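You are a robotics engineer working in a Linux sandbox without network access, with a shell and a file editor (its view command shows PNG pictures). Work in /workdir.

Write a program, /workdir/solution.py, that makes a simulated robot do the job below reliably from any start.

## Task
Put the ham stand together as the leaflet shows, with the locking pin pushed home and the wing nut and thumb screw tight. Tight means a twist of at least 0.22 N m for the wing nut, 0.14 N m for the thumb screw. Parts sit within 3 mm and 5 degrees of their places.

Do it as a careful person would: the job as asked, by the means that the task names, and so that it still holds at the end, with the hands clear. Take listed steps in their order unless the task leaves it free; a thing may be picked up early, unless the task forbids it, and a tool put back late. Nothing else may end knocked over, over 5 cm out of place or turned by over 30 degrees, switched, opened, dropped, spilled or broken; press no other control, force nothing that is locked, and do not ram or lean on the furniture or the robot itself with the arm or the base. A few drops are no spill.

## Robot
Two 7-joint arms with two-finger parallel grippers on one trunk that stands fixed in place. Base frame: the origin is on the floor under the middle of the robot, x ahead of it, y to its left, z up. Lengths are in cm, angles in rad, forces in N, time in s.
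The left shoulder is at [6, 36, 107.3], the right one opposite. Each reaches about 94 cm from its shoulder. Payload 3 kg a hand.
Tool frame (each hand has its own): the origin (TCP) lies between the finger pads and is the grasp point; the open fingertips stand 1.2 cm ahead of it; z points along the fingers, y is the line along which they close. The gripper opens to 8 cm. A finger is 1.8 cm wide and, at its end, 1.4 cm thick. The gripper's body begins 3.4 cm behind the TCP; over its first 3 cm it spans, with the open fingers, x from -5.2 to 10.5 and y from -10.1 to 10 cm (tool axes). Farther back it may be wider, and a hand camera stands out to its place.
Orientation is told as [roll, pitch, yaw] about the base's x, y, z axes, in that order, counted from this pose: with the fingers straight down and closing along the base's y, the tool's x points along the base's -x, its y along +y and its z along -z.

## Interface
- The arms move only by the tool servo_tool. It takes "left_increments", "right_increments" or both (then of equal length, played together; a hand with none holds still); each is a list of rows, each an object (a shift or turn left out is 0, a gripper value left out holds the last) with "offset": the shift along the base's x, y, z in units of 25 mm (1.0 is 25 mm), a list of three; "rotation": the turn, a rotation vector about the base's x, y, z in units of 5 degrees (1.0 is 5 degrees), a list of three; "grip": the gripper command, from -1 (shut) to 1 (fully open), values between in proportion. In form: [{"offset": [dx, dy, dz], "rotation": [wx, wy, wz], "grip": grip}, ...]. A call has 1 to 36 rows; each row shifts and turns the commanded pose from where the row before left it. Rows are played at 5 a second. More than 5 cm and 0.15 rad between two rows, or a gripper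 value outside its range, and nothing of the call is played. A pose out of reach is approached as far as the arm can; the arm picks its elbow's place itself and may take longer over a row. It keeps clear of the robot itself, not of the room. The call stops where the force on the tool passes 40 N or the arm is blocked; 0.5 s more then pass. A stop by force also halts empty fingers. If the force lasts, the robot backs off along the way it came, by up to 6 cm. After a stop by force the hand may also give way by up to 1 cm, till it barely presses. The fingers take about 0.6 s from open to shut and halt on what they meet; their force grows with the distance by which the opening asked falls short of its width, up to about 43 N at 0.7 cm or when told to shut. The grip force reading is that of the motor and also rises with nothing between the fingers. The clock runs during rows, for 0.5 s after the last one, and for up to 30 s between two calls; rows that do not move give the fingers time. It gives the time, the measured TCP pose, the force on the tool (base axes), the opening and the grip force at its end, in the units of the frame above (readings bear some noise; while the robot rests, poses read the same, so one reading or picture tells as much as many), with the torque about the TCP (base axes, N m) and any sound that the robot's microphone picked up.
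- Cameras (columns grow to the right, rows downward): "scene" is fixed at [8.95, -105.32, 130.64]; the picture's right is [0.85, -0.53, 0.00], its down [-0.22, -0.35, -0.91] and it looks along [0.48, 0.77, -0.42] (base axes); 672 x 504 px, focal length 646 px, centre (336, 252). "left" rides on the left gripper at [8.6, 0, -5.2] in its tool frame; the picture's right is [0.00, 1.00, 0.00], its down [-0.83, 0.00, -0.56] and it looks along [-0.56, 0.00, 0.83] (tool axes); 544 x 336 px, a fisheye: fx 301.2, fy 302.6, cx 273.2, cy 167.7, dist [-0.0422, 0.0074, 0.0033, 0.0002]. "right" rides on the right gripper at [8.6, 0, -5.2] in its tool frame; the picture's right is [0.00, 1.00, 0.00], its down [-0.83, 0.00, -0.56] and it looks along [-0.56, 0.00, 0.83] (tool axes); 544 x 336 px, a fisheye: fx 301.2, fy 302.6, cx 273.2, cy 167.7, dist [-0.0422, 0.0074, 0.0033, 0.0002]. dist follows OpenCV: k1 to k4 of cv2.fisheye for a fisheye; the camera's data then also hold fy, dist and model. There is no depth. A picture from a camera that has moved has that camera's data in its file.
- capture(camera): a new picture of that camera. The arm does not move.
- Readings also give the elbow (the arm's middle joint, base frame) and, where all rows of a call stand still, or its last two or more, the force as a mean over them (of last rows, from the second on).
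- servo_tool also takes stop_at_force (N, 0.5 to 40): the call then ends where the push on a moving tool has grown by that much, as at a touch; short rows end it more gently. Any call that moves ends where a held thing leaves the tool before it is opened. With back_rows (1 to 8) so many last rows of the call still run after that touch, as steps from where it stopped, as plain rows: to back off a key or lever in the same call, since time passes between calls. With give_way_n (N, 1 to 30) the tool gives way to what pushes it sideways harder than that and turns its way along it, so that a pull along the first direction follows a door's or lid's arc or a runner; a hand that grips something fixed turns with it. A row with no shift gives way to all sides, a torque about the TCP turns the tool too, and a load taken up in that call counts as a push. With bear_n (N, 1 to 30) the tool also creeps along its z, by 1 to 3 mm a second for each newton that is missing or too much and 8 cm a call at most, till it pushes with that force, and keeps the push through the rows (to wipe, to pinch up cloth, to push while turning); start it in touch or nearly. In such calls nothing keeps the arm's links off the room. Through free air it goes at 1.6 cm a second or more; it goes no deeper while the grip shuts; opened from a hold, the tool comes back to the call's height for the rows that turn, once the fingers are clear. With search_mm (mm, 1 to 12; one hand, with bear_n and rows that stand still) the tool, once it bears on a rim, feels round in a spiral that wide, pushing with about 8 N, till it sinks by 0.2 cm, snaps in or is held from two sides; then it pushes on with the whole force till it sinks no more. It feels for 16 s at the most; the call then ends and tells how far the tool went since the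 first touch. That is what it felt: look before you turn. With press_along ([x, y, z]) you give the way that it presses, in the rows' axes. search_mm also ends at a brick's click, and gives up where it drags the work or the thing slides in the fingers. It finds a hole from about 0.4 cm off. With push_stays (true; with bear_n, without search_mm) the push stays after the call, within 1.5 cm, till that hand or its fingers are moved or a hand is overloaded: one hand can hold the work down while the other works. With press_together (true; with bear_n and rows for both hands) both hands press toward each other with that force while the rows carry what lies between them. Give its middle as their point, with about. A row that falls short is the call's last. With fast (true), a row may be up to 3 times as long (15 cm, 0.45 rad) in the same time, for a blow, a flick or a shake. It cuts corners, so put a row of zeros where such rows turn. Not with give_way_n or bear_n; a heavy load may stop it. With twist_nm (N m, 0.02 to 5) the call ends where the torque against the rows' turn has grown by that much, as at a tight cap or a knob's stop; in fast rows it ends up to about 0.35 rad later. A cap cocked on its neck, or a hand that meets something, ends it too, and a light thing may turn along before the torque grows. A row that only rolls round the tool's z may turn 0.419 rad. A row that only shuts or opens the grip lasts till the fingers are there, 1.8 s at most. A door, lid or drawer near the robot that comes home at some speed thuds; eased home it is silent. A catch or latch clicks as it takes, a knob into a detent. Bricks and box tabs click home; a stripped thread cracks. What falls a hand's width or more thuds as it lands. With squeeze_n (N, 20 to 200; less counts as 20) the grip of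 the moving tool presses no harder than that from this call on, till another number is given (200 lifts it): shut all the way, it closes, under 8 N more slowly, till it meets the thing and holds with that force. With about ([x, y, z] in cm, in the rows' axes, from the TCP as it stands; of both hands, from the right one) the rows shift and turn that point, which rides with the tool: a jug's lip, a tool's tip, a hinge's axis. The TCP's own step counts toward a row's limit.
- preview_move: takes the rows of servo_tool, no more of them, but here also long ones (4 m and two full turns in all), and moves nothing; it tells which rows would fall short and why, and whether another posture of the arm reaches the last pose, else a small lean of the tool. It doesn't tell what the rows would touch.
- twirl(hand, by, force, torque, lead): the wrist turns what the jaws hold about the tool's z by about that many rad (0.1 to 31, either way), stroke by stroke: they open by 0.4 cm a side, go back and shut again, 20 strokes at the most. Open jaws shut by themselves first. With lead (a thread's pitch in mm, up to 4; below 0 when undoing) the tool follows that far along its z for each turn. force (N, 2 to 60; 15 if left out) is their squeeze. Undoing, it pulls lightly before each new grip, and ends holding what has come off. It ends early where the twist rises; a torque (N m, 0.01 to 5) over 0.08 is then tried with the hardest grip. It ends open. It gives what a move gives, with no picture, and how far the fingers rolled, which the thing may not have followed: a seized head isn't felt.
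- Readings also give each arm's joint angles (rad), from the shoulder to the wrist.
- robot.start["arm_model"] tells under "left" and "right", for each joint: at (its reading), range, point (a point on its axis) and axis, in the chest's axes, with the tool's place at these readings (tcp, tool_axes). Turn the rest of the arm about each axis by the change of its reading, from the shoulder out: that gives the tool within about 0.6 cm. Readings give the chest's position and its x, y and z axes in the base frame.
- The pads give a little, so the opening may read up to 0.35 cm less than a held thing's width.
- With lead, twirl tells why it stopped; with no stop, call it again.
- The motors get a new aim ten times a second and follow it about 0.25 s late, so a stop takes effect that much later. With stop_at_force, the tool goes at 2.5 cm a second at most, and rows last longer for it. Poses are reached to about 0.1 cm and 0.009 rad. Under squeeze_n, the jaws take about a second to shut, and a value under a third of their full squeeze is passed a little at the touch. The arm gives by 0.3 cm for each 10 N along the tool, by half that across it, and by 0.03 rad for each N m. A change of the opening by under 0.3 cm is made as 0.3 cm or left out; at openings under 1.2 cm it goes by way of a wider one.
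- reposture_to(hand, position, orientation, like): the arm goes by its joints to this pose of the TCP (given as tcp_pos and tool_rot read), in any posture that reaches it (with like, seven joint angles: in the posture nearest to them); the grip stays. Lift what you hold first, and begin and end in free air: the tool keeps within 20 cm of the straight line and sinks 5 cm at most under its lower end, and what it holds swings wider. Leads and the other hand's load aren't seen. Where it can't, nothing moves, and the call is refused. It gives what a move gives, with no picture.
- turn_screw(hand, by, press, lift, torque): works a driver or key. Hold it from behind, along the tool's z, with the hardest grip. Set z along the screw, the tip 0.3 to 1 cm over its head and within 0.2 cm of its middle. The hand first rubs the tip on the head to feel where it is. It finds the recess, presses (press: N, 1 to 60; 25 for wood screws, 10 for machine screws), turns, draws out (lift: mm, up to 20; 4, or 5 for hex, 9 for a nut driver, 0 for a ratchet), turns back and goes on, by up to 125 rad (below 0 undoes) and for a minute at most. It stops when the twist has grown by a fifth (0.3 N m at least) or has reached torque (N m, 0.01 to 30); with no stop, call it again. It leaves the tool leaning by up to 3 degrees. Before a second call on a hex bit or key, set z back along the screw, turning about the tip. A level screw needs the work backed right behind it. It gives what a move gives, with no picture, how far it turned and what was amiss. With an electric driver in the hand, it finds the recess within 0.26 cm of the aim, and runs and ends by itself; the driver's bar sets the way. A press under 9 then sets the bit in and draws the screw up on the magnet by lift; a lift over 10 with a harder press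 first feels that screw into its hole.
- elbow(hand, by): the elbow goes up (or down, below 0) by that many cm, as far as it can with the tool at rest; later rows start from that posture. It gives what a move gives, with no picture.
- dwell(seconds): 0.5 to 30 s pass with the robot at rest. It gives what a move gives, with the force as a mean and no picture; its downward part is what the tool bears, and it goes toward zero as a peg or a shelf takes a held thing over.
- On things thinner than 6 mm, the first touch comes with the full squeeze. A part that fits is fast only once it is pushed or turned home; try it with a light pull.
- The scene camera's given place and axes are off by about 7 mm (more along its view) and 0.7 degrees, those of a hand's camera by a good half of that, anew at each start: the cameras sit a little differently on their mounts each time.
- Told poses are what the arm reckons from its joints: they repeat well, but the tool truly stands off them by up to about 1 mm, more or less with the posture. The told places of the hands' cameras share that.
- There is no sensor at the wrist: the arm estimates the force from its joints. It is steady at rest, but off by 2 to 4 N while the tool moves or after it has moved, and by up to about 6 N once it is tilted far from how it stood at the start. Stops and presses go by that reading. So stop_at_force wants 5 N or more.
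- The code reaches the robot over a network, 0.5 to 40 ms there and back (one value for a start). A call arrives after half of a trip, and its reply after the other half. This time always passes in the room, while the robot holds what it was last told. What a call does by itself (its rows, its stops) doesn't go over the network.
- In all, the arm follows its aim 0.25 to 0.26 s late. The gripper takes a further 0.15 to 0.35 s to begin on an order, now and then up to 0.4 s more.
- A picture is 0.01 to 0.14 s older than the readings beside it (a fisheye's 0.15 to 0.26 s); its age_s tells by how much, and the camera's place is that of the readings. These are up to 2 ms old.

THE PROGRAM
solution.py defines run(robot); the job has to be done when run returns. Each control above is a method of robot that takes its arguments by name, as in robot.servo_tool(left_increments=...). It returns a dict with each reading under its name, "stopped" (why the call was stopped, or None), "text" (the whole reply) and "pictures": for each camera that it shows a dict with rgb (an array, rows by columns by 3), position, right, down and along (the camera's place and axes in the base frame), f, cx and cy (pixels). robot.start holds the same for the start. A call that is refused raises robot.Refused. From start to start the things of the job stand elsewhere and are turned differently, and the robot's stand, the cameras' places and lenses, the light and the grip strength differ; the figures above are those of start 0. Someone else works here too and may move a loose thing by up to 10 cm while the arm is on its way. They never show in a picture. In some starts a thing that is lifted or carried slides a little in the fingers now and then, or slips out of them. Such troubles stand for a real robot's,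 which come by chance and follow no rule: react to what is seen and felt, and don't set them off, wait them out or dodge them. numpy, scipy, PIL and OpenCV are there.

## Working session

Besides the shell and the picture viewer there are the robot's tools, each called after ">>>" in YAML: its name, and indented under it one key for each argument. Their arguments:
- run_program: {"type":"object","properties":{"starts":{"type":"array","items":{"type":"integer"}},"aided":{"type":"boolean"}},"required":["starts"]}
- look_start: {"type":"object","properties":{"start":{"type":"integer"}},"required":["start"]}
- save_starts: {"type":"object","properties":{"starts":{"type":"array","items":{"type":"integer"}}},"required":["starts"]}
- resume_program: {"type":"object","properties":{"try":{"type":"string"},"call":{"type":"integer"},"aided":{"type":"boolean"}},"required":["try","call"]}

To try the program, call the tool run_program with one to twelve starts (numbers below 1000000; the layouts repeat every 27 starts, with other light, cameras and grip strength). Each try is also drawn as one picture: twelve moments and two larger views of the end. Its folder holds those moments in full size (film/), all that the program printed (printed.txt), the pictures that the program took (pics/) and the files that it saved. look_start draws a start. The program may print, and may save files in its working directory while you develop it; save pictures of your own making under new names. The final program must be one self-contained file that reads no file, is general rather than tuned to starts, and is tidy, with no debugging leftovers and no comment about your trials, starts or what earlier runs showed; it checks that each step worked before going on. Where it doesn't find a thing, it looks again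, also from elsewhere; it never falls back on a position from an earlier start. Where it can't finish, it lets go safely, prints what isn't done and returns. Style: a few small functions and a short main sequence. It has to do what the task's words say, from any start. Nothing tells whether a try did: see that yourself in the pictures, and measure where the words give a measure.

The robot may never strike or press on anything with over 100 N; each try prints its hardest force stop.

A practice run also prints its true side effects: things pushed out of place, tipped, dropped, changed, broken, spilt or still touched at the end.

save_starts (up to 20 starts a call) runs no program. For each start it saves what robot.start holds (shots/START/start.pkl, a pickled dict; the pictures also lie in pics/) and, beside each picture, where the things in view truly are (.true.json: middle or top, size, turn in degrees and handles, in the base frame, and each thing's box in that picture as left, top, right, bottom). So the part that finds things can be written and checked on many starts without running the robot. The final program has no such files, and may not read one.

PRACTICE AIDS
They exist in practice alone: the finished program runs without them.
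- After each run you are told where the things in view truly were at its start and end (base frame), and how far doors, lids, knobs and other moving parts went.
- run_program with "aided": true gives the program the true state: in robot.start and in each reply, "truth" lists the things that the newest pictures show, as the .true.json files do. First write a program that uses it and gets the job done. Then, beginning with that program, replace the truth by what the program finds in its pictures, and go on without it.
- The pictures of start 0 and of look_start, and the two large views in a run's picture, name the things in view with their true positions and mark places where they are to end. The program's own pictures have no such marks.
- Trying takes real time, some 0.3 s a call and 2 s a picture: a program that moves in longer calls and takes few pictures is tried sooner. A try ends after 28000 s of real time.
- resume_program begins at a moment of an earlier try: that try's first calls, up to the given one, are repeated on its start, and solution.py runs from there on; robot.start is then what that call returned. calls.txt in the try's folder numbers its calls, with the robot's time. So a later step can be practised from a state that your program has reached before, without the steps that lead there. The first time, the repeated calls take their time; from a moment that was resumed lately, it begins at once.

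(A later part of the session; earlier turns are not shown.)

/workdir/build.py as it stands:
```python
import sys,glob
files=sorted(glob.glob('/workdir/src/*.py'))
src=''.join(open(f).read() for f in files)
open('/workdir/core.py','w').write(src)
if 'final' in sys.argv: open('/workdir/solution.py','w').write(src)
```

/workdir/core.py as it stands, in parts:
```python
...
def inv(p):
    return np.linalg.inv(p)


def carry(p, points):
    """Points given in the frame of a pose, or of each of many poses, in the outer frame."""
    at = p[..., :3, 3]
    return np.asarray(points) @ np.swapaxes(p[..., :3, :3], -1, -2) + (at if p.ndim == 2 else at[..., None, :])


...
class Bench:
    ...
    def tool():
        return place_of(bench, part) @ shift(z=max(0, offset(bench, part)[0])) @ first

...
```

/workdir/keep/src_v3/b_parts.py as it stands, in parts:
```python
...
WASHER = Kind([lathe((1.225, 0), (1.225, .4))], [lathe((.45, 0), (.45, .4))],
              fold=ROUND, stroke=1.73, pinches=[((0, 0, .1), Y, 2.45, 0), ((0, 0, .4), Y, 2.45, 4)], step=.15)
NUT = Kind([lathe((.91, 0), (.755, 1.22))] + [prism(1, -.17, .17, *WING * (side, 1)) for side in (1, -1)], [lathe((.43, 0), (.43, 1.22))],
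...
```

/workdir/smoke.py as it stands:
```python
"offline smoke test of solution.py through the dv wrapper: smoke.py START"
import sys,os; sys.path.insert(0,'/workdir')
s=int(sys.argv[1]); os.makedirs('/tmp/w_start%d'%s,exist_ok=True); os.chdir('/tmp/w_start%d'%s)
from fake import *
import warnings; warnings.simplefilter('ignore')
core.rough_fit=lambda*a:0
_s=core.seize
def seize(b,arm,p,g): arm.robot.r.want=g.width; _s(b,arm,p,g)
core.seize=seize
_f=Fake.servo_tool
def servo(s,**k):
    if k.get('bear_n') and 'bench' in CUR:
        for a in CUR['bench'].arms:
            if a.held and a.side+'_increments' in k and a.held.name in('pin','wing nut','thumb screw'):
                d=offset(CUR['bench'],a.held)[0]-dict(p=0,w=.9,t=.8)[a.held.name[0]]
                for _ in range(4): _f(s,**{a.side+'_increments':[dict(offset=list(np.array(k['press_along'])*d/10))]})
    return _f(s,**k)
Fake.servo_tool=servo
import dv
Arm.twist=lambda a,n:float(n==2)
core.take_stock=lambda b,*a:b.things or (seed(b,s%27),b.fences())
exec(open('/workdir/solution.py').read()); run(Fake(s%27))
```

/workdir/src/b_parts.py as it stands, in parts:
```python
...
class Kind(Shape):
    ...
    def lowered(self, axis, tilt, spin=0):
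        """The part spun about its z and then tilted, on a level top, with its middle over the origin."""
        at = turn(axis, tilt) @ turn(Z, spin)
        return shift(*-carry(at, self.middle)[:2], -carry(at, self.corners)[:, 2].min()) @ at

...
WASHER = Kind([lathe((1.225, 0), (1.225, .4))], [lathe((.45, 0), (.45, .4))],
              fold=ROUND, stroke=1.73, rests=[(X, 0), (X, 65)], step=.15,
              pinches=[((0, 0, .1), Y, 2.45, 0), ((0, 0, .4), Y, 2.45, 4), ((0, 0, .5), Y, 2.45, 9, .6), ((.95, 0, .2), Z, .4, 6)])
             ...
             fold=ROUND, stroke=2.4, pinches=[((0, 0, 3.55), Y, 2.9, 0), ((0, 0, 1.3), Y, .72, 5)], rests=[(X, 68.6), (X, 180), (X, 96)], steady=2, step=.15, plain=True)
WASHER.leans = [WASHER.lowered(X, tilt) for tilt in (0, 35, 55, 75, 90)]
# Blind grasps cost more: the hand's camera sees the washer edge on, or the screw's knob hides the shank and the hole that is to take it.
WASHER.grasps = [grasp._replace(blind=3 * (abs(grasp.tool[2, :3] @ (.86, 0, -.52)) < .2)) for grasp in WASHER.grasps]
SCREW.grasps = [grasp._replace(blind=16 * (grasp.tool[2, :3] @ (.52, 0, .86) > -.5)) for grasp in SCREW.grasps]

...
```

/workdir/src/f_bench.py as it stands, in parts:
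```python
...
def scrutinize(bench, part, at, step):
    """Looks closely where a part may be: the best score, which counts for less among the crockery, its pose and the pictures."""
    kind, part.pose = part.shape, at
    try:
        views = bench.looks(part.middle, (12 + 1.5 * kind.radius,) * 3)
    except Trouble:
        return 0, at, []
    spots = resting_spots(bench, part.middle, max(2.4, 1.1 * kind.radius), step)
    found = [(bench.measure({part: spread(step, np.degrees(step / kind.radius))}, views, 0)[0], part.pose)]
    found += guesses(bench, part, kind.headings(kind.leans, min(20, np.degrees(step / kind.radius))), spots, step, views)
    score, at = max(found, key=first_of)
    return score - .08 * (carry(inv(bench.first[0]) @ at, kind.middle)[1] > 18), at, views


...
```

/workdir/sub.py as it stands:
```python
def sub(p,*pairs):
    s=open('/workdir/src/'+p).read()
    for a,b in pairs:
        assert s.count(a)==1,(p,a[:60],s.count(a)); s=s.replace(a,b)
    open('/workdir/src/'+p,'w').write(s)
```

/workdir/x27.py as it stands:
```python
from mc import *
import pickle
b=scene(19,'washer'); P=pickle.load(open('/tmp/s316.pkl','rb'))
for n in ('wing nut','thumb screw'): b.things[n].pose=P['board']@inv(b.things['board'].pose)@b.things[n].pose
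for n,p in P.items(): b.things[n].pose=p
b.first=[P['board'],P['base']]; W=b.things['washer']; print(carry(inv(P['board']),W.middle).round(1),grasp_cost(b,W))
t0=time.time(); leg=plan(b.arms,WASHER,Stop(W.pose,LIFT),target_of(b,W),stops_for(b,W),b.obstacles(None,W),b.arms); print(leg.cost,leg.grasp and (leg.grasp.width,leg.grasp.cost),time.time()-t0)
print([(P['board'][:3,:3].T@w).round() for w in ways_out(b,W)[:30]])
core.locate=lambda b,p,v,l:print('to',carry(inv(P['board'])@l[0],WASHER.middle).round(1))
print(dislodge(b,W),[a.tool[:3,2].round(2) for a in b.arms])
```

```bash
cd /workdir && sed -i "/'from lean'/d" sol_drag.py && cp sol_drag.py solution.py; OMP_NUM_THREADS=1 timeout 550 python smoke.py 0 2>&1 | tail -15; grep -E "RESULT|pick|Trouble|dislodge" /tmp/w_start0/trace.txt | cut -c1-150 | head -9
```

```text
230 clock 0 real 38
  25    0    6 RESULT plain [] fit [ 64.4 -21.4  83. ] tilt 0
  49    0    7 RESULT corner45 [] fit [ 60.5 -21.7  83. ] tilt 0
  73    0    9 RESULT corner30 [] fit [ 64.4 -21.4  83. ] tilt 0
  73    0    9 RESULT corner60 no leg
  97    0   14 RESULT lean [] fit [53.4 30.  81.1] tilt 55
 123    0   21 RESULT stand [] fit [ 64.4 -21.4  84. ] tilt 90
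 149    0   26 RESULT face [] fit [ 64.4 -21.4  84. ] tilt 65
 149    0   26 RESULT before [] fit [ 64.4 -21.4  84. ] tilt 65
 169    0   28 dislodge 15 True
```

>>> run_program:
  starts: [0,27]
  aided: true

```text
start 0: the program ran to its end; ended at 1698 s after 652 calls; force stops 0; side effects: ham washer on the floor; picture: runs/047_start0/film.png
truly, at the start (base frame, cm): ham stand base middle [63.9, -13.6, 83.5], turned -86.0 degrees; upright arm middle [75.0, 37.1, 92.4], turned -90.0 degrees; locking pin middle [60.6, 22.0, 83.2], turned -90.0 degrees; cradle block middle [76.4, 22.5, 83.6], turned -90.0 degrees; cradle block middle [76.4, 14.5, 83.6], turned -90.0 degrees; steel spike middle [69.5, 12.5, 82.9], turned -90.0 degrees; drip dish middle [58.7, 37.5, 82.4], turned -90.0 degrees; hoof collar middle [67.0, 31.5, 85.3], turned -90.0 degrees; brass washer middle [58.5, 16.2, 82.4], turned -90.0 degrees; wing nut middle [71.7, 20.2, 82.1], turned 88.0 degrees; thumb screw middle [63.0, 12.5, 82.5], turned -90.0 degrees; ham stand parts board middle [66.5, 27.0, 81.7], turned -90.0 degrees; coffee pot middle [64.0, 58.0, 90.0], turned -40.0 degrees
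truly, at the end (base frame, cm): ham stand base middle [63.9, -13.6, 83.5], turned -86.0 degrees; upright arm middle [75.0, 37.1, 92.4], turned -90.0 degrees; locking pin middle [60.8, 22.0, 83.2], turned -90.0 degrees; cradle block middle [76.4, 22.5, 83.6], turned -90.0 degrees; cradle block middle [76.4, 14.5, 83.6], turned -90.0 degrees; steel spike middle [69.5, 12.5, 82.9], turned -90.0 degrees; drip dish middle [58.7, 37.5, 82.4], turned -90.0 degrees; hoof collar middle [67.0, 31.5, 85.3], turned -90.0 degrees; wing nut middle [71.7, 20.2, 82.1], turned 88.0 degrees; thumb screw middle [63.0, 12.5, 82.5], turned -90.0 degrees; coffee pot middle [64.0, 58.0, 90.0], turned -40.0 degrees; leaflet middle [67.8, -60.2, 93.3], turned -93.0 degrees
652 clock 1698 real 2122

start 27: the program ran to its end; ended at 721 s after 326 calls; force stops 0; side effects: none; picture: runs/047_start27/film.png
truly, at the start (base frame, cm): ham stand base middle [63.9, -13.6, 83.5], turned -86.0 degrees; upright arm middle [75.0, 37.1, 92.4], turned -90.0 degrees; locking pin middle [60.6, 22.0, 83.2], turned -90.0 degrees; cradle block middle [76.4, 22.5, 83.6], turned -90.0 degrees; cradle block middle [76.4, 14.5, 83.6], turned -90.0 degrees; steel spike middle [69.5, 12.5, 82.9], turned -90.0 degrees; drip dish middle [58.7, 37.5, 82.4], turned -90.0 degrees; hoof collar middle [67.0, 31.5, 85.3], turned -90.0 degrees; brass washer middle [58.5, 16.2, 82.4], turned -90.0 degrees; wing nut middle [71.7, 20.2, 82.1], turned 88.0 degrees; thumb screw middle [63.0, 12.5, 82.5], turned -90.0 degrees; ham stand parts board middle [66.5, 27.0, 81.7], turned -90.0 degrees; coffee pot middle [64.0, 58.0, 90.0], turned -40.0 degrees; ripe tomato middle [84.7, 18.0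, 82.4], turned -150.0 degrees; ripe tomato middle [90.1, 25.2, 82.5], turned -120.0 degrees; clay dish on the table middle [90.0, 36.0, 81.8], turned 180.0 degrees
truly, at the end (base frame, cm): ham stand base middle [63.9, -13.6, 83.5], turned -86.0 degrees; upright arm middle [75.0, 37.1, 92.4], turned -90.0 degrees; locking pin middle [60.6, 22.0, 83.2], turned -90.0 degrees; cradle block middle [76.4, 22.5, 83.6], turned -90.0 degrees; cradle block middle [76.4, 14.5, 83.6], turned -90.0 degrees; steel spike middle [69.5, 12.5, 82.9], turned -90.0 degrees; drip dish middle [58.7, 37.5, 82.4], turned -90.0 degrees; hoof collar middle [67.0, 31.5, 85.3], turned -90.0 degrees; brass washer middle [64.7, -21.9, 83.0], turned 119.0 degrees; wing nut middle [71.7, 20.2, 82.1], turned 88.0 degrees; thumb screw middle [63.0, 12.5, 82.5], turned -90.0 degrees; coffee pot middle [64.0, 58.0, 90.0], turned -40.0 degrees; leaflet middle [67.8, -60.2, 93.3], turned -93.0 degrees
326 clock 722 real 1024
```

```bash
cd /workdir; for s in 0 27; do echo == $s; grep -E "RESULT|pick|Trouble|dislodge|held |shut|bear|stopped|  at " runs/047_start$s/trace.txt | grep -v "fit@" | cut -c1-5,16-190 | head -60; done
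```

```text
== 0
  77    shut right 2.36 42.9 [0.4, -0.7, 0.6]
  92 RESULT plain [([64.4, -21.4, 83.0], 0)] fit [ 64.3 -21.4  83. ] tilt 0
 102    shut right 0.0 32.8 [1.4, 1.1, -0.3]
 102 Trouble corner45 the jaws missed the washer
 162    shut right 2.19 42.8 [-1.5, -0.4, 1.0]
 177 RESULT corner30 [([64.3, -21.4, 83.0], 0)] fit [ 64.4 -21.4  83. ] tilt 4
 177 RESULT corner60 no leg
 187    shut right 2.19 42.9 [0.2, 0.3, 0.9]
 191    [191 servo_tool] stopped in row 25 (right hand): the held thing left the tool; the commanded pose is now the measured one
 191 Trouble lean the washer has slipped out
 310 Trouble stand the washer is not where it was
 432    shut left 0.0 29.3 [-1.2, 0.2, -0.6]
 477 Trouble face the washer is not in sight
 579 RESULT before [([48.0, 22.2, 69.7], 138)] fit [ 49.8 -10.2  81.4] tilt 94
 581    shut left 0.0 33.0 [-2.6, -1.0, -0.2]
 584    bear left 6  [ 0.03 -0.01 -2.17] [0. 0. 0.] [[-0.4, 0.2, -0.4]] 
 614 Trouble the washer is not in sight
 617 RESULT before [([48.0, 22.2, 69.7], 138)] fit [ 51.3 -12.8  81.4] tilt 94
 618    shut left 0.0 33.2 [0.3, 0.6, -3.8]
 621    bear left 6  [ 0.01  0.04 -2.23] [0. 0. 0.] [[0.5, 1.1, 0.3]] 
 651 dislodge 30 True
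 651 RESULT drag [([48.0, 22.2, 69.7], 138)] fit [ 56.3 -10.3  81.1] tilt 83
 651 RESULT before [([48.0, 22.2, 69.7], 138)] fit [ 56.3 -10.3  81.1] tilt 83
 651 dislodge 45 False
 651 RESULT drag [([48.0, 22.2, 69.7], 138)] fit [ 56.3 -10.3  81.1] tilt 83
 651 RESULT before [([48.0, 22.2, 69.7], 138)] fit [ 56.3 -10.3  81.1] tilt 83
 651 dislodge 60 False
 651 RESULT drag [([48.0, 22.2, 69.7], 138)] fit [ 56.3 -10.3  81.1] tilt 83
== 27
  78    shut right 2.37 26.7 [2.0, -0.4, 2.9]
  90    [90 servo_tool] stopped in row 6 (right hand): force; 
  94 RESULT plain [([64.5, -21.4, 83.0], 0)] fit [ 64.3 -21.4  82.9] tilt 1
 104    shut right 2.21 26.9 [0.7, -2.0, -0.6]
 119 RESULT corner45 [([58.6, -16.9, 83.0], 0)] fit [ 58.6 -16.9  83.1] tilt 0
 131    shut right 2.18 27.4 [-0.4, -1.8, 0.2]
 146 RESULT corner30 [([58.5, -16.9, 83.0], 0)] fit [ 58.6 -17.   82.9] tilt 3
 155    shut right 2.21 26.9 [2.3, -0.1, 2.0]
 171 RESULT corner60 [([58.4, -16.8, 83.0], 0)] fit [ 58.4 -16.8  82.9] tilt 1
 185    shut right 2.37 27.1 [0.9, -0.4, 2.0]
 201 RESULT lean [([53.5, 30.0, 81.1], 51)] fit [53.5 30.  81. ] tilt 52
 216    shut left 2.37 26.5 [0.1, 0.4, 1.0]
 231 RESULT stand [([64.7, -21.3, 84.0], 90)] fit [ 64.8 -21.3  83.9] tilt 90
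 242    shut right 0.36 26.6 [0.7, 0.0, 1.8]
 266 RESULT face [([64.9, -21.4, 83.0], 0)] fit [ 64.9 -21.4  83.1] tilt 0
 266 RESULT before [([64.9, -21.4, 83.0], 0)] fit [ 64.9 -21.4  83.1] tilt 0
 268    shut left 0.0 19.9 [0.1, 0.0, 0.8]
 272    bear left 6  [-0.02  0.02 -0.18] [-0.1 -0.1 -0. ] [[0.7, -0.2, 6.1]] 
 286 dislodge 15 True
 286 RESULT drag [([63.4, -23.9, 83.0], 0)] fit [ 63.4 -23.9  83.1] tilt 1
 286 RESULT before [([63.4, -23.9, 83.0], 0)] fit [ 63.4 -23.9  83.1] tilt 1
 289    shut left 0.0 19.3 [1.2, -0.1, 1.0]
 293    bear left 6  [ 0.02  0.02 -0.15] [-0.  -0.1  0.1] [[-1.0, 1.3, 9.5]] 
 305 dislodge 30 True
 305 RESULT drag [([62.9, -21.7, 83.0], 0)] fit [ 62.9 -21.7  83.1] tilt 1
 305 RESULT before [([62.9, -21.7, 83.0], 0)] fit [ 62.9 -21.7  83.1] tilt 1
 307    shut left 0.0 19.6 [0.5, 0.6, 1.4]
 310    bear left 6  [ 0.03  0.03 -0.07] [ 0.  -0.1  0.1] [[-1.5, 0.8, 8.4]] 
 323 dislodge 45 True
 323 RESULT drag [([64.7, -21.9, 83.0], 0)] fit [ 64.7 -21.9  83. ] tilt 0
 323 RESULT before [([64.7, -21.9, 83.0], 0)] fit [ 64.7 -21.9  83. ] tilt 0
 323 dislodge 60 False
 323 RESULT drag [([64.7, -21.9, 83.0], 0)] fit [ 64.7 -21.9  83. ] tilt 0
```

```bash
cd /workdir; grep -E "close washer|fit@(check|seize|put_down).*washer" runs/047_start0/trace.txt | cut -c1-5,16-130 | sed -n '1,60p' | awk '{printf "%s | ", $0; if (NR%2==0) print ""}' | sed 's/  */ /g'; echo; echo == 27; grep -E "close washer|fit@(check|seize|put_down).*washer" runs/047_start27/trace.txt | cut -c1-5,16-130 | awk '{printf "%s | ", $0; if (NR%2==0) print ""}' | sed 's/  */ /g'
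```

```text
 72 fit@check v21 washer 0.51 d[-0.01 0.08 -0.02] [-0.1 -0.1 0. ] e[-0. 0.1 0. ] | 92 fit@put_down v25 washer 0.55 d[-0.02 -0.06 0.02] [-0.4 -0.1 -0. ] e[-0.1 0. 0. ] | 
 96 fit@check v26 washer 0.72 d[-0. 0.05 -0.01] [-0. -0. -0.] e[-0.1 0.1 0. ] | 147 close washer 0.64 [ 64.4 -23.8 82.9] | 
 157 fit@check v42 washer 0.47 d[ 0.02 0.01 -0.03] [ 0. 0. -0.] e[0. 0.1 0. ] | 177 fit@put_down v46 washer 0.62 d[-0.03 -0.04 0.05] [-1.8 -3.5 -0. ] e[0.1 0. 0. ] | 
 181 fit@check v47 washer 0.37 d[ 0.2 -0.16 -0.01] [-0. 0. 0.] e[ 0.3 -0.2 0. ] | 238 close washer 0.28 [53.7 23.8 82.8] | 
 247 close washer 0.35 [49.7 17.8 81.2] | 256 close washer 0.3 [49.7 12.8 81. ] | 
 265 close washer 0.27 [49.7 2.3 81.2] | 274 close washer 0.25 [50.1 4.9 81.3] | 
 283 close washer 0.23 [75.8 4.1 79.7] | 292 close washer 0.32 [50.1 28.5 81.3] | 
 304 fit@check v82 washer 0.12 d[0. 0. 0.] [0. 0. 0.] e | 310 fit@check v84 washer 0.24 d[0. 0. 0.] [0. 0. 0.] e | 
 355 close washer 0.28 [52. 18.4 81.2] | 364 close washer 0.25 [49.9 9.7 81.1] | 
 373 close washer 0.31 [49.1 5.6 81. ] | 383 close washer 0.25 [49.7 -5.8 81.3] | 
 393 close washer 0.26 [51.2 58.5 81. ] | 403 close washer 0.35 [49.7 47.9 81.2] | 
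 413 close washer 0.26 [50.7 5.9 81.1] | 427 fit@check v118 washer 0.34 d[0.31 0.18 0.02] [-0.1 0. -0.1] e | 
 448 fit@put_down v122 washer 0.12 d[0. 0. 0.] [0. 0. 0.] e | 459 close washer 0.13 [ 63.2 -19.9 83.9] | 
 468 close washer 0.23 [ 49.8 -21.2 81.1] | 477 close washer 0.26 [ 52.4 -21.4 81.2] | 
 522 close washer 0.05 [ 63.7 -23.7 84. ] | 531 close washer 0.21 [ 73.3 -20.9 83.8] | 
 540 close washer 0.32 [ 49.7 -20.3 81.1] | 541 close washer 0 [93.1 52.7 81. ] | 
 551 close washer 0.35 [ 49.6 -10.2 81.4] | 563 close washer 0.32 [50.5 5.5 81.2] | 
 572 close washer 0.2 [75.8 4.1 79.8] | 596 close washer 0.27 [ 50.3 -13.8 81. ] | 
 605 close washer 0.25 [54.9 -7.6 84. ] | 614 close washer 0.31 [49.5 -4.9 81.2] | 
 633 close washer 0.23 [ 51. -17.8 81. ] | 642 close washer 0.33 [ 56.4 -18.6 81.5] | 
 651 close washer 0.36 [ 56.1 -10.3 81. ] | 
== 27
 71 fit@check v21 washer 0.50 d[0.05 0.01 0.01] [-0.1 0. 0. ] e[0.1 0.1 0. ] | 94 fit@put_down v25 washer 0.49 d[-0.06 0.01 -0.12] [ 0.6 -0.2 -0. ] e[-0.2 -0. -0.1] | 
 98 fit@check v26 washer 0.78 d[0.18 0.07 0.02] [ 0.2 0. -0. ] e[-0. 0.1 -0.1] | 119 fit@put_down v30 washer 0.77 d[-0.01 -0.05 0.03] [-0.2 0. -0. ] e[-0. -0. 0.1] | 
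 123 fit@check v31 washer 0.62 d[ 0.02 0.02 -0.01] [-0. 0. 0.] e[ 0. -0. 0.] | 146 fit@put_down v35 washer 0.59 d[ 0.02 0.02 -0.09] [ 2.4 -1.5 0.1] e[ 0.1 -0.1 -0.1] | 
 150 fit@check v36 washer 0.81 d[-0.09 0.03 -0. ] [-0. 0. -0.] e[-0. -0. -0.1] | 171 fit@put_down v40 washer 0.61 d[-0.07 0.08 -0.06] [0.9 1.1 0. ] e[-0. -0. -0.1] | 
 176 fit@check v41 washer 0.46 d[ 0.1 -0.09 -0.01] [-0. 0. -0.] e[ 0.1 -0.1 -0.1] | 201 fit@put_down v45 washer 0.53 d[ 0.08 -0.01 -0.02] [-4.4 3.5 3.4] e[-0. -0. -0.1] | 
 207 fit@check v46 washer 0.61 d[0.04 0.02 0. ] [ 0.1 -0. -0.4] e[ 0. -0. -0.1] | 231 fit@put_down v50 washer 0.43 d[ 0.29 0.04 -0.11] [ 0.7 -8. 1.1] e[ 0.1 -0. -0.1] | 
 236 fit@check v51 washer 0.57 d[ 0.07 0.1 -0.02] [-0. 0. 0.2] e[ 0.2 0.1 -0.1] | 257 fit@put_down v55 washer 0.18 d[0. 0. 0.] [0. 0. 0.] e[-0.5 0.1 1. ] | 
 266 close washer 0.61 [ 64.9 -21.4 82.9] | 286 close washer 0.44 [ 63.4 -23.9 82.9] | 
 305 close washer 0.45 [ 62.9 -21.7 82.9] | 323 close washer 0.5 [ 64.7 -21.9 82.8] | 
```

```bash
cd /workdir && cp keep/src_v3/e_plan.py keep/src_v3/b_parts.py src/ && cat > p.py <<'EOF'
from sub import sub
sub('b_parts.py',
("""pinches=[((0, 0, .1), Y, 2.45, 0), ((0, 0, .4), Y, 2.45, 4)], step=.15)""",
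"""step=.15, pinches=[((0, 0, .1), Y, 2.45, 0), ((0, 0, .4), Y, 2.45, 4), ((0, 0, .2), Y, 2.45, 12, .55)])"""),
("# Blind grasps cost more","WASHER.leans = [WASHER.lowered(X, tilt) for tilt in (0, 35, 55, 75, 90)]\n# Blind grasps cost more"))
sub('f_bench.py',
('''    """Looks closely where a part may be: the best score, which counts for less among the crockery, its pose and the pictures."""''',
'''    """Looks closely where a part may be: the best score, its pose and the pictures.

    The score counts for less among the crockery, and for a washer on its rim, which looks like any edge.
    """'''),
("""    return score - .08 * (carry(inv(bench.first[0]) @ at, kind.middle)[1] > 18), at, views""",
"""    return score - .08 * (carry(inv(bench.first[0]) @ at, kind.middle)[1] > 18 or kind is WASHER and at[2, 2] < .9), at, views"""))
EOF
python p.py; python build.py; (OMP_NUM_THREADS=1 timeout 570 python mc2.py was 0 1 2 | cut -c1-1300 & OMP_NUM_THREADS=1 timeout 570 python mc2.py was 3 4 5 | cut -c1-1300; wait); OMP_NUM_THREADS=1 python x27.py | sed 's/array//g' | head -2
```

```text
washer 61s 11 of 12 3/2 h3[23 -4] >[-3  0] t30 ok | 3/3 h1[11 -5] >[-2  2] t15 ok | 4/0 h3[28 -7] >[2 -2] t15 ok | 4/9 h3[28 -10] >[3 1] t15 ok | 5/1 h3[24 -5] >[-2 -3] t60 ok | 5/2 h0[21 -7] >[-1 -5] t15 ok | 5/4 h3[35 -8] >[3 -2] t30 ok | 5/5 h3[30 -9] NONE | 5/9 h3[25  1] >[-2  2] t60 ok | 5/11 h1[11 -5] >[-1  3] t30 ok | 5/12 h0[21 -7] >[-1 -3] t15 ok | 5/13 h0[21 -9] >[-2 -2] t30 ok
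washer 94s 11 of 20 0/0 h0[19 -11] >[0 3] t30 >[0 -3] t30 >[0 3] t30 | 0/1 h0[20 -9] NONE | 0/2 h0[19 -5] >[0 -5] t15 >[0 3] t15 >[0 -3] t15 | 0/4 h3[24 -8] >[-2 -2] t60 ok | 0/5 h3[33 -2] NONE | 0/6 h3[26  2] >[-3  2] t45 >[-3 -1] t30 ok | 0/7 h3[22 -3] >[-1  5] t60 ok | 0/9 h0[19 -4] >[0 -5] t15 >[0 5] t15 >[0 -5] t15 | 0/11 h0[19 -5] >[0 -5] t15 >[0 3] t15 >[0 -5] t15 | 0/12 h3[22 -5] >[0 -5] t60 ok | 0/14 h3[22 -7] >[-1 -3] t60 ok | 1/1 h1[16  1] >[-8  0] t15 ok | 1/3 h0[19 -1] NONE | 1/7 h1[15  1] >[-5  0] t15 ok | 1/9 h3[22  1] >[-1 -3] t30 ok | 2/4 h2[35 -9] >[3 1] t0 ok | 2/5 h3[29 -7] >[3 -1] t15 ok | 2/8 h3[45 -6] NONE | 2/9 h2[41 -7] >[-2 -2] t15 ok | 2/13 h3[40 -15] >[3 0] t30 >[-3  2] t60 >[3 0] t60
[ 18.  -11.4   1. ] 17.723177132048846
33.05021172656094 (2.45, 13.805) 7.134348392486572
```

```bash
cd /workdir && cat > p.py <<'EOF'
from sub import sub
sub('b_parts.py',
("""ROUND, stroke=1.73, step=.15, pinches=[((0, 0, .1), Y, 2.45, 0), ((0, 0, .4), Y, 2.45, 4), ((0, 0, .2), Y, 2.45, 12, .55)])""",
"""ROUND, stroke=1.73, pinches=[((0, 0, .1), Y, 2.45, 0), ((0, 0, .4), Y, 2.45, 4), ((0, 0, .5), Y, 2.45, 14, .6)], step=.15)"""),
("""# Blind grasps cost more: the hand's camera sees the washer edge on, or the screw's knob hides the shank and the hole that is to take it.
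WASHER.grasps = [grasp._replace(blind=3 * (abs(grasp.tool[2, :3] @ (.86, 0, -.52)) < .2)) for grasp in WASHER.grasps]
""","""# Blind grasps cost more on the last carry: the hand's camera sees the washer edge on, or only the pads' corners hold it,
# or the screw's knob hides the shank and the hole that is to take it.
WASHER.grasps = [grasp._replace(blind=12 if grasp.cost > 14 else 3 * (abs(grasp.tool[2, :3] @ (.86, 0, -.52)) < .2)) for grasp in WASHER.grasps]
"""))
EOF
python p.py; python build.py; OMP_NUM_THREADS=1 python x27.py | sed 's/array//g' | head -2; diff keep/src_v3/b_parts.py src/b_parts.py; (OMP_NUM_THREADS=1 timeout 500 python t15.py all 0 2 12 | cut -c1-260 & OMP_NUM_THREADS=1 timeout 500 python t15.py all 19 8 23 | cut -c1-260; wait)
```

```text
[ 18.  -11.4   1. ] 21.288419803072273
50.61776310740454 (2.45, 15.805) 8.34027910232544
108c108
<               fold=ROUND, stroke=1.73, pinches=[((0, 0, .1), Y, 2.45, 0), ((0, 0, .4), Y, 2.45, 4)], step=.15)
---
>               fold=ROUND, stroke=1.73, pinches=[((0, 0, .1), Y, 2.45, 0), ((0, 0, .4), Y, 2.45, 4), ((0, 0, .5), Y, 2.45, 14, .6)], step=.15)
116,117c116,119
< # Blind grasps cost more: the hand's camera sees the washer edge on, or the screw's knob hides the shank and the hole that is to take it.
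< WASHER.grasps = [grasp._replace(blind=3 * (abs(grasp.tool[2, :3] @ (.86, 0, -.52)) < .2)) for grasp in WASHER.grasps]
---
> WASHER.leans = [WASHER.lowered(X, tilt) for tilt in (0, 35, 55, 75, 90)]
> # Blind grasps cost more on the last carry: the hand's camera sees the washer edge on, or only the pads' corners hold it,
> # or the screw's knob hides the shank and the hole that is to take it.
> WASHER.grasps = [grasp._replace(blind=12 if grasp.cost > 14 else 3 * (abs(grasp.tool[2, :3] @ (.86, 0, -.52)) < .2)) for grasp in WASHER.grasps]
19 90s  SLIDE fir:l15(7)r0 sec:l30(8)r0 spi:r15 dis:l0 upr:l7(11) pin:l30H0 col:l15 was:r0 win:l2l29(7)Tr80Wr0 thu:l15Tr200Wr0
8 73s  fir:r30(10) sec:l[upr]1l0r0 spi:r1 dis:r15 upr:l15 pin:l30(8)H0 col:r30 was:r0 win:l28(7)Tr80Wr10 thu:l23Tr200Wr0
23 62s  fir:l15r0 sec:l45(8)r0 spi:r15 dis:l15r0 upr:l7(14)r0 pin:l30H0 col:l15 was:r0 win:l15Tr80Wr0 thu:r15Tr200Wr0
0 62s  fir:l15 sec:l15r0 spi:r1 dis:l0 upr:l0 pin:l30(10)H0 col:l~0 was:r0 win:l28(8)Tr80Wl10 thu:l0Tr200Wr0
2 98s  SLIDE fir:r15 sec:l30 spi:l1 dis:l1 upr:l15 pin:r30H30 col:l~30 was:r0 win:SHOVEl11(12)r15(11)Tr80Wr23 thu:r~0Tr200Wr0
12 86s  fir:l14(11)r15 sec:l45r0 spi:r15 dis:l15r0 upr:l7(13)r15 pin:l29H0 col:l30 was:r~1 win:l2l29(7)Tr80Wl16 thu:r15Tr200Wr0
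```

```bash
cd /workdir && python build.py final && cp solution.py keep/final_v4.py && rm -rf keep/src_v4 && cp -r src keep/src_v4 && python - <<'EOF'
import ast,re
s=open('solution.py').read(); t=ast.parse(s)
names=[n.name for n in ast.walk(t) if isinstance(n,(ast.FunctionDef,ast.ClassDef))]+[x.id for n in t.body if isinstance(n,ast.Assign) for y in n.targets for x in ast.walk(y) if isinstance(x,ast.Name)]
print('unused',[n for n in set(names) if len(re.findall(r'\b%s\b'%n,s))<2], 'lines',s.count('\n'),'longest',max(map(len,s.split('\n'))), 'prints',s.count('print('))
EOF
```

```text
unused ['run'] lines 1865 longest 169 prints 2
```

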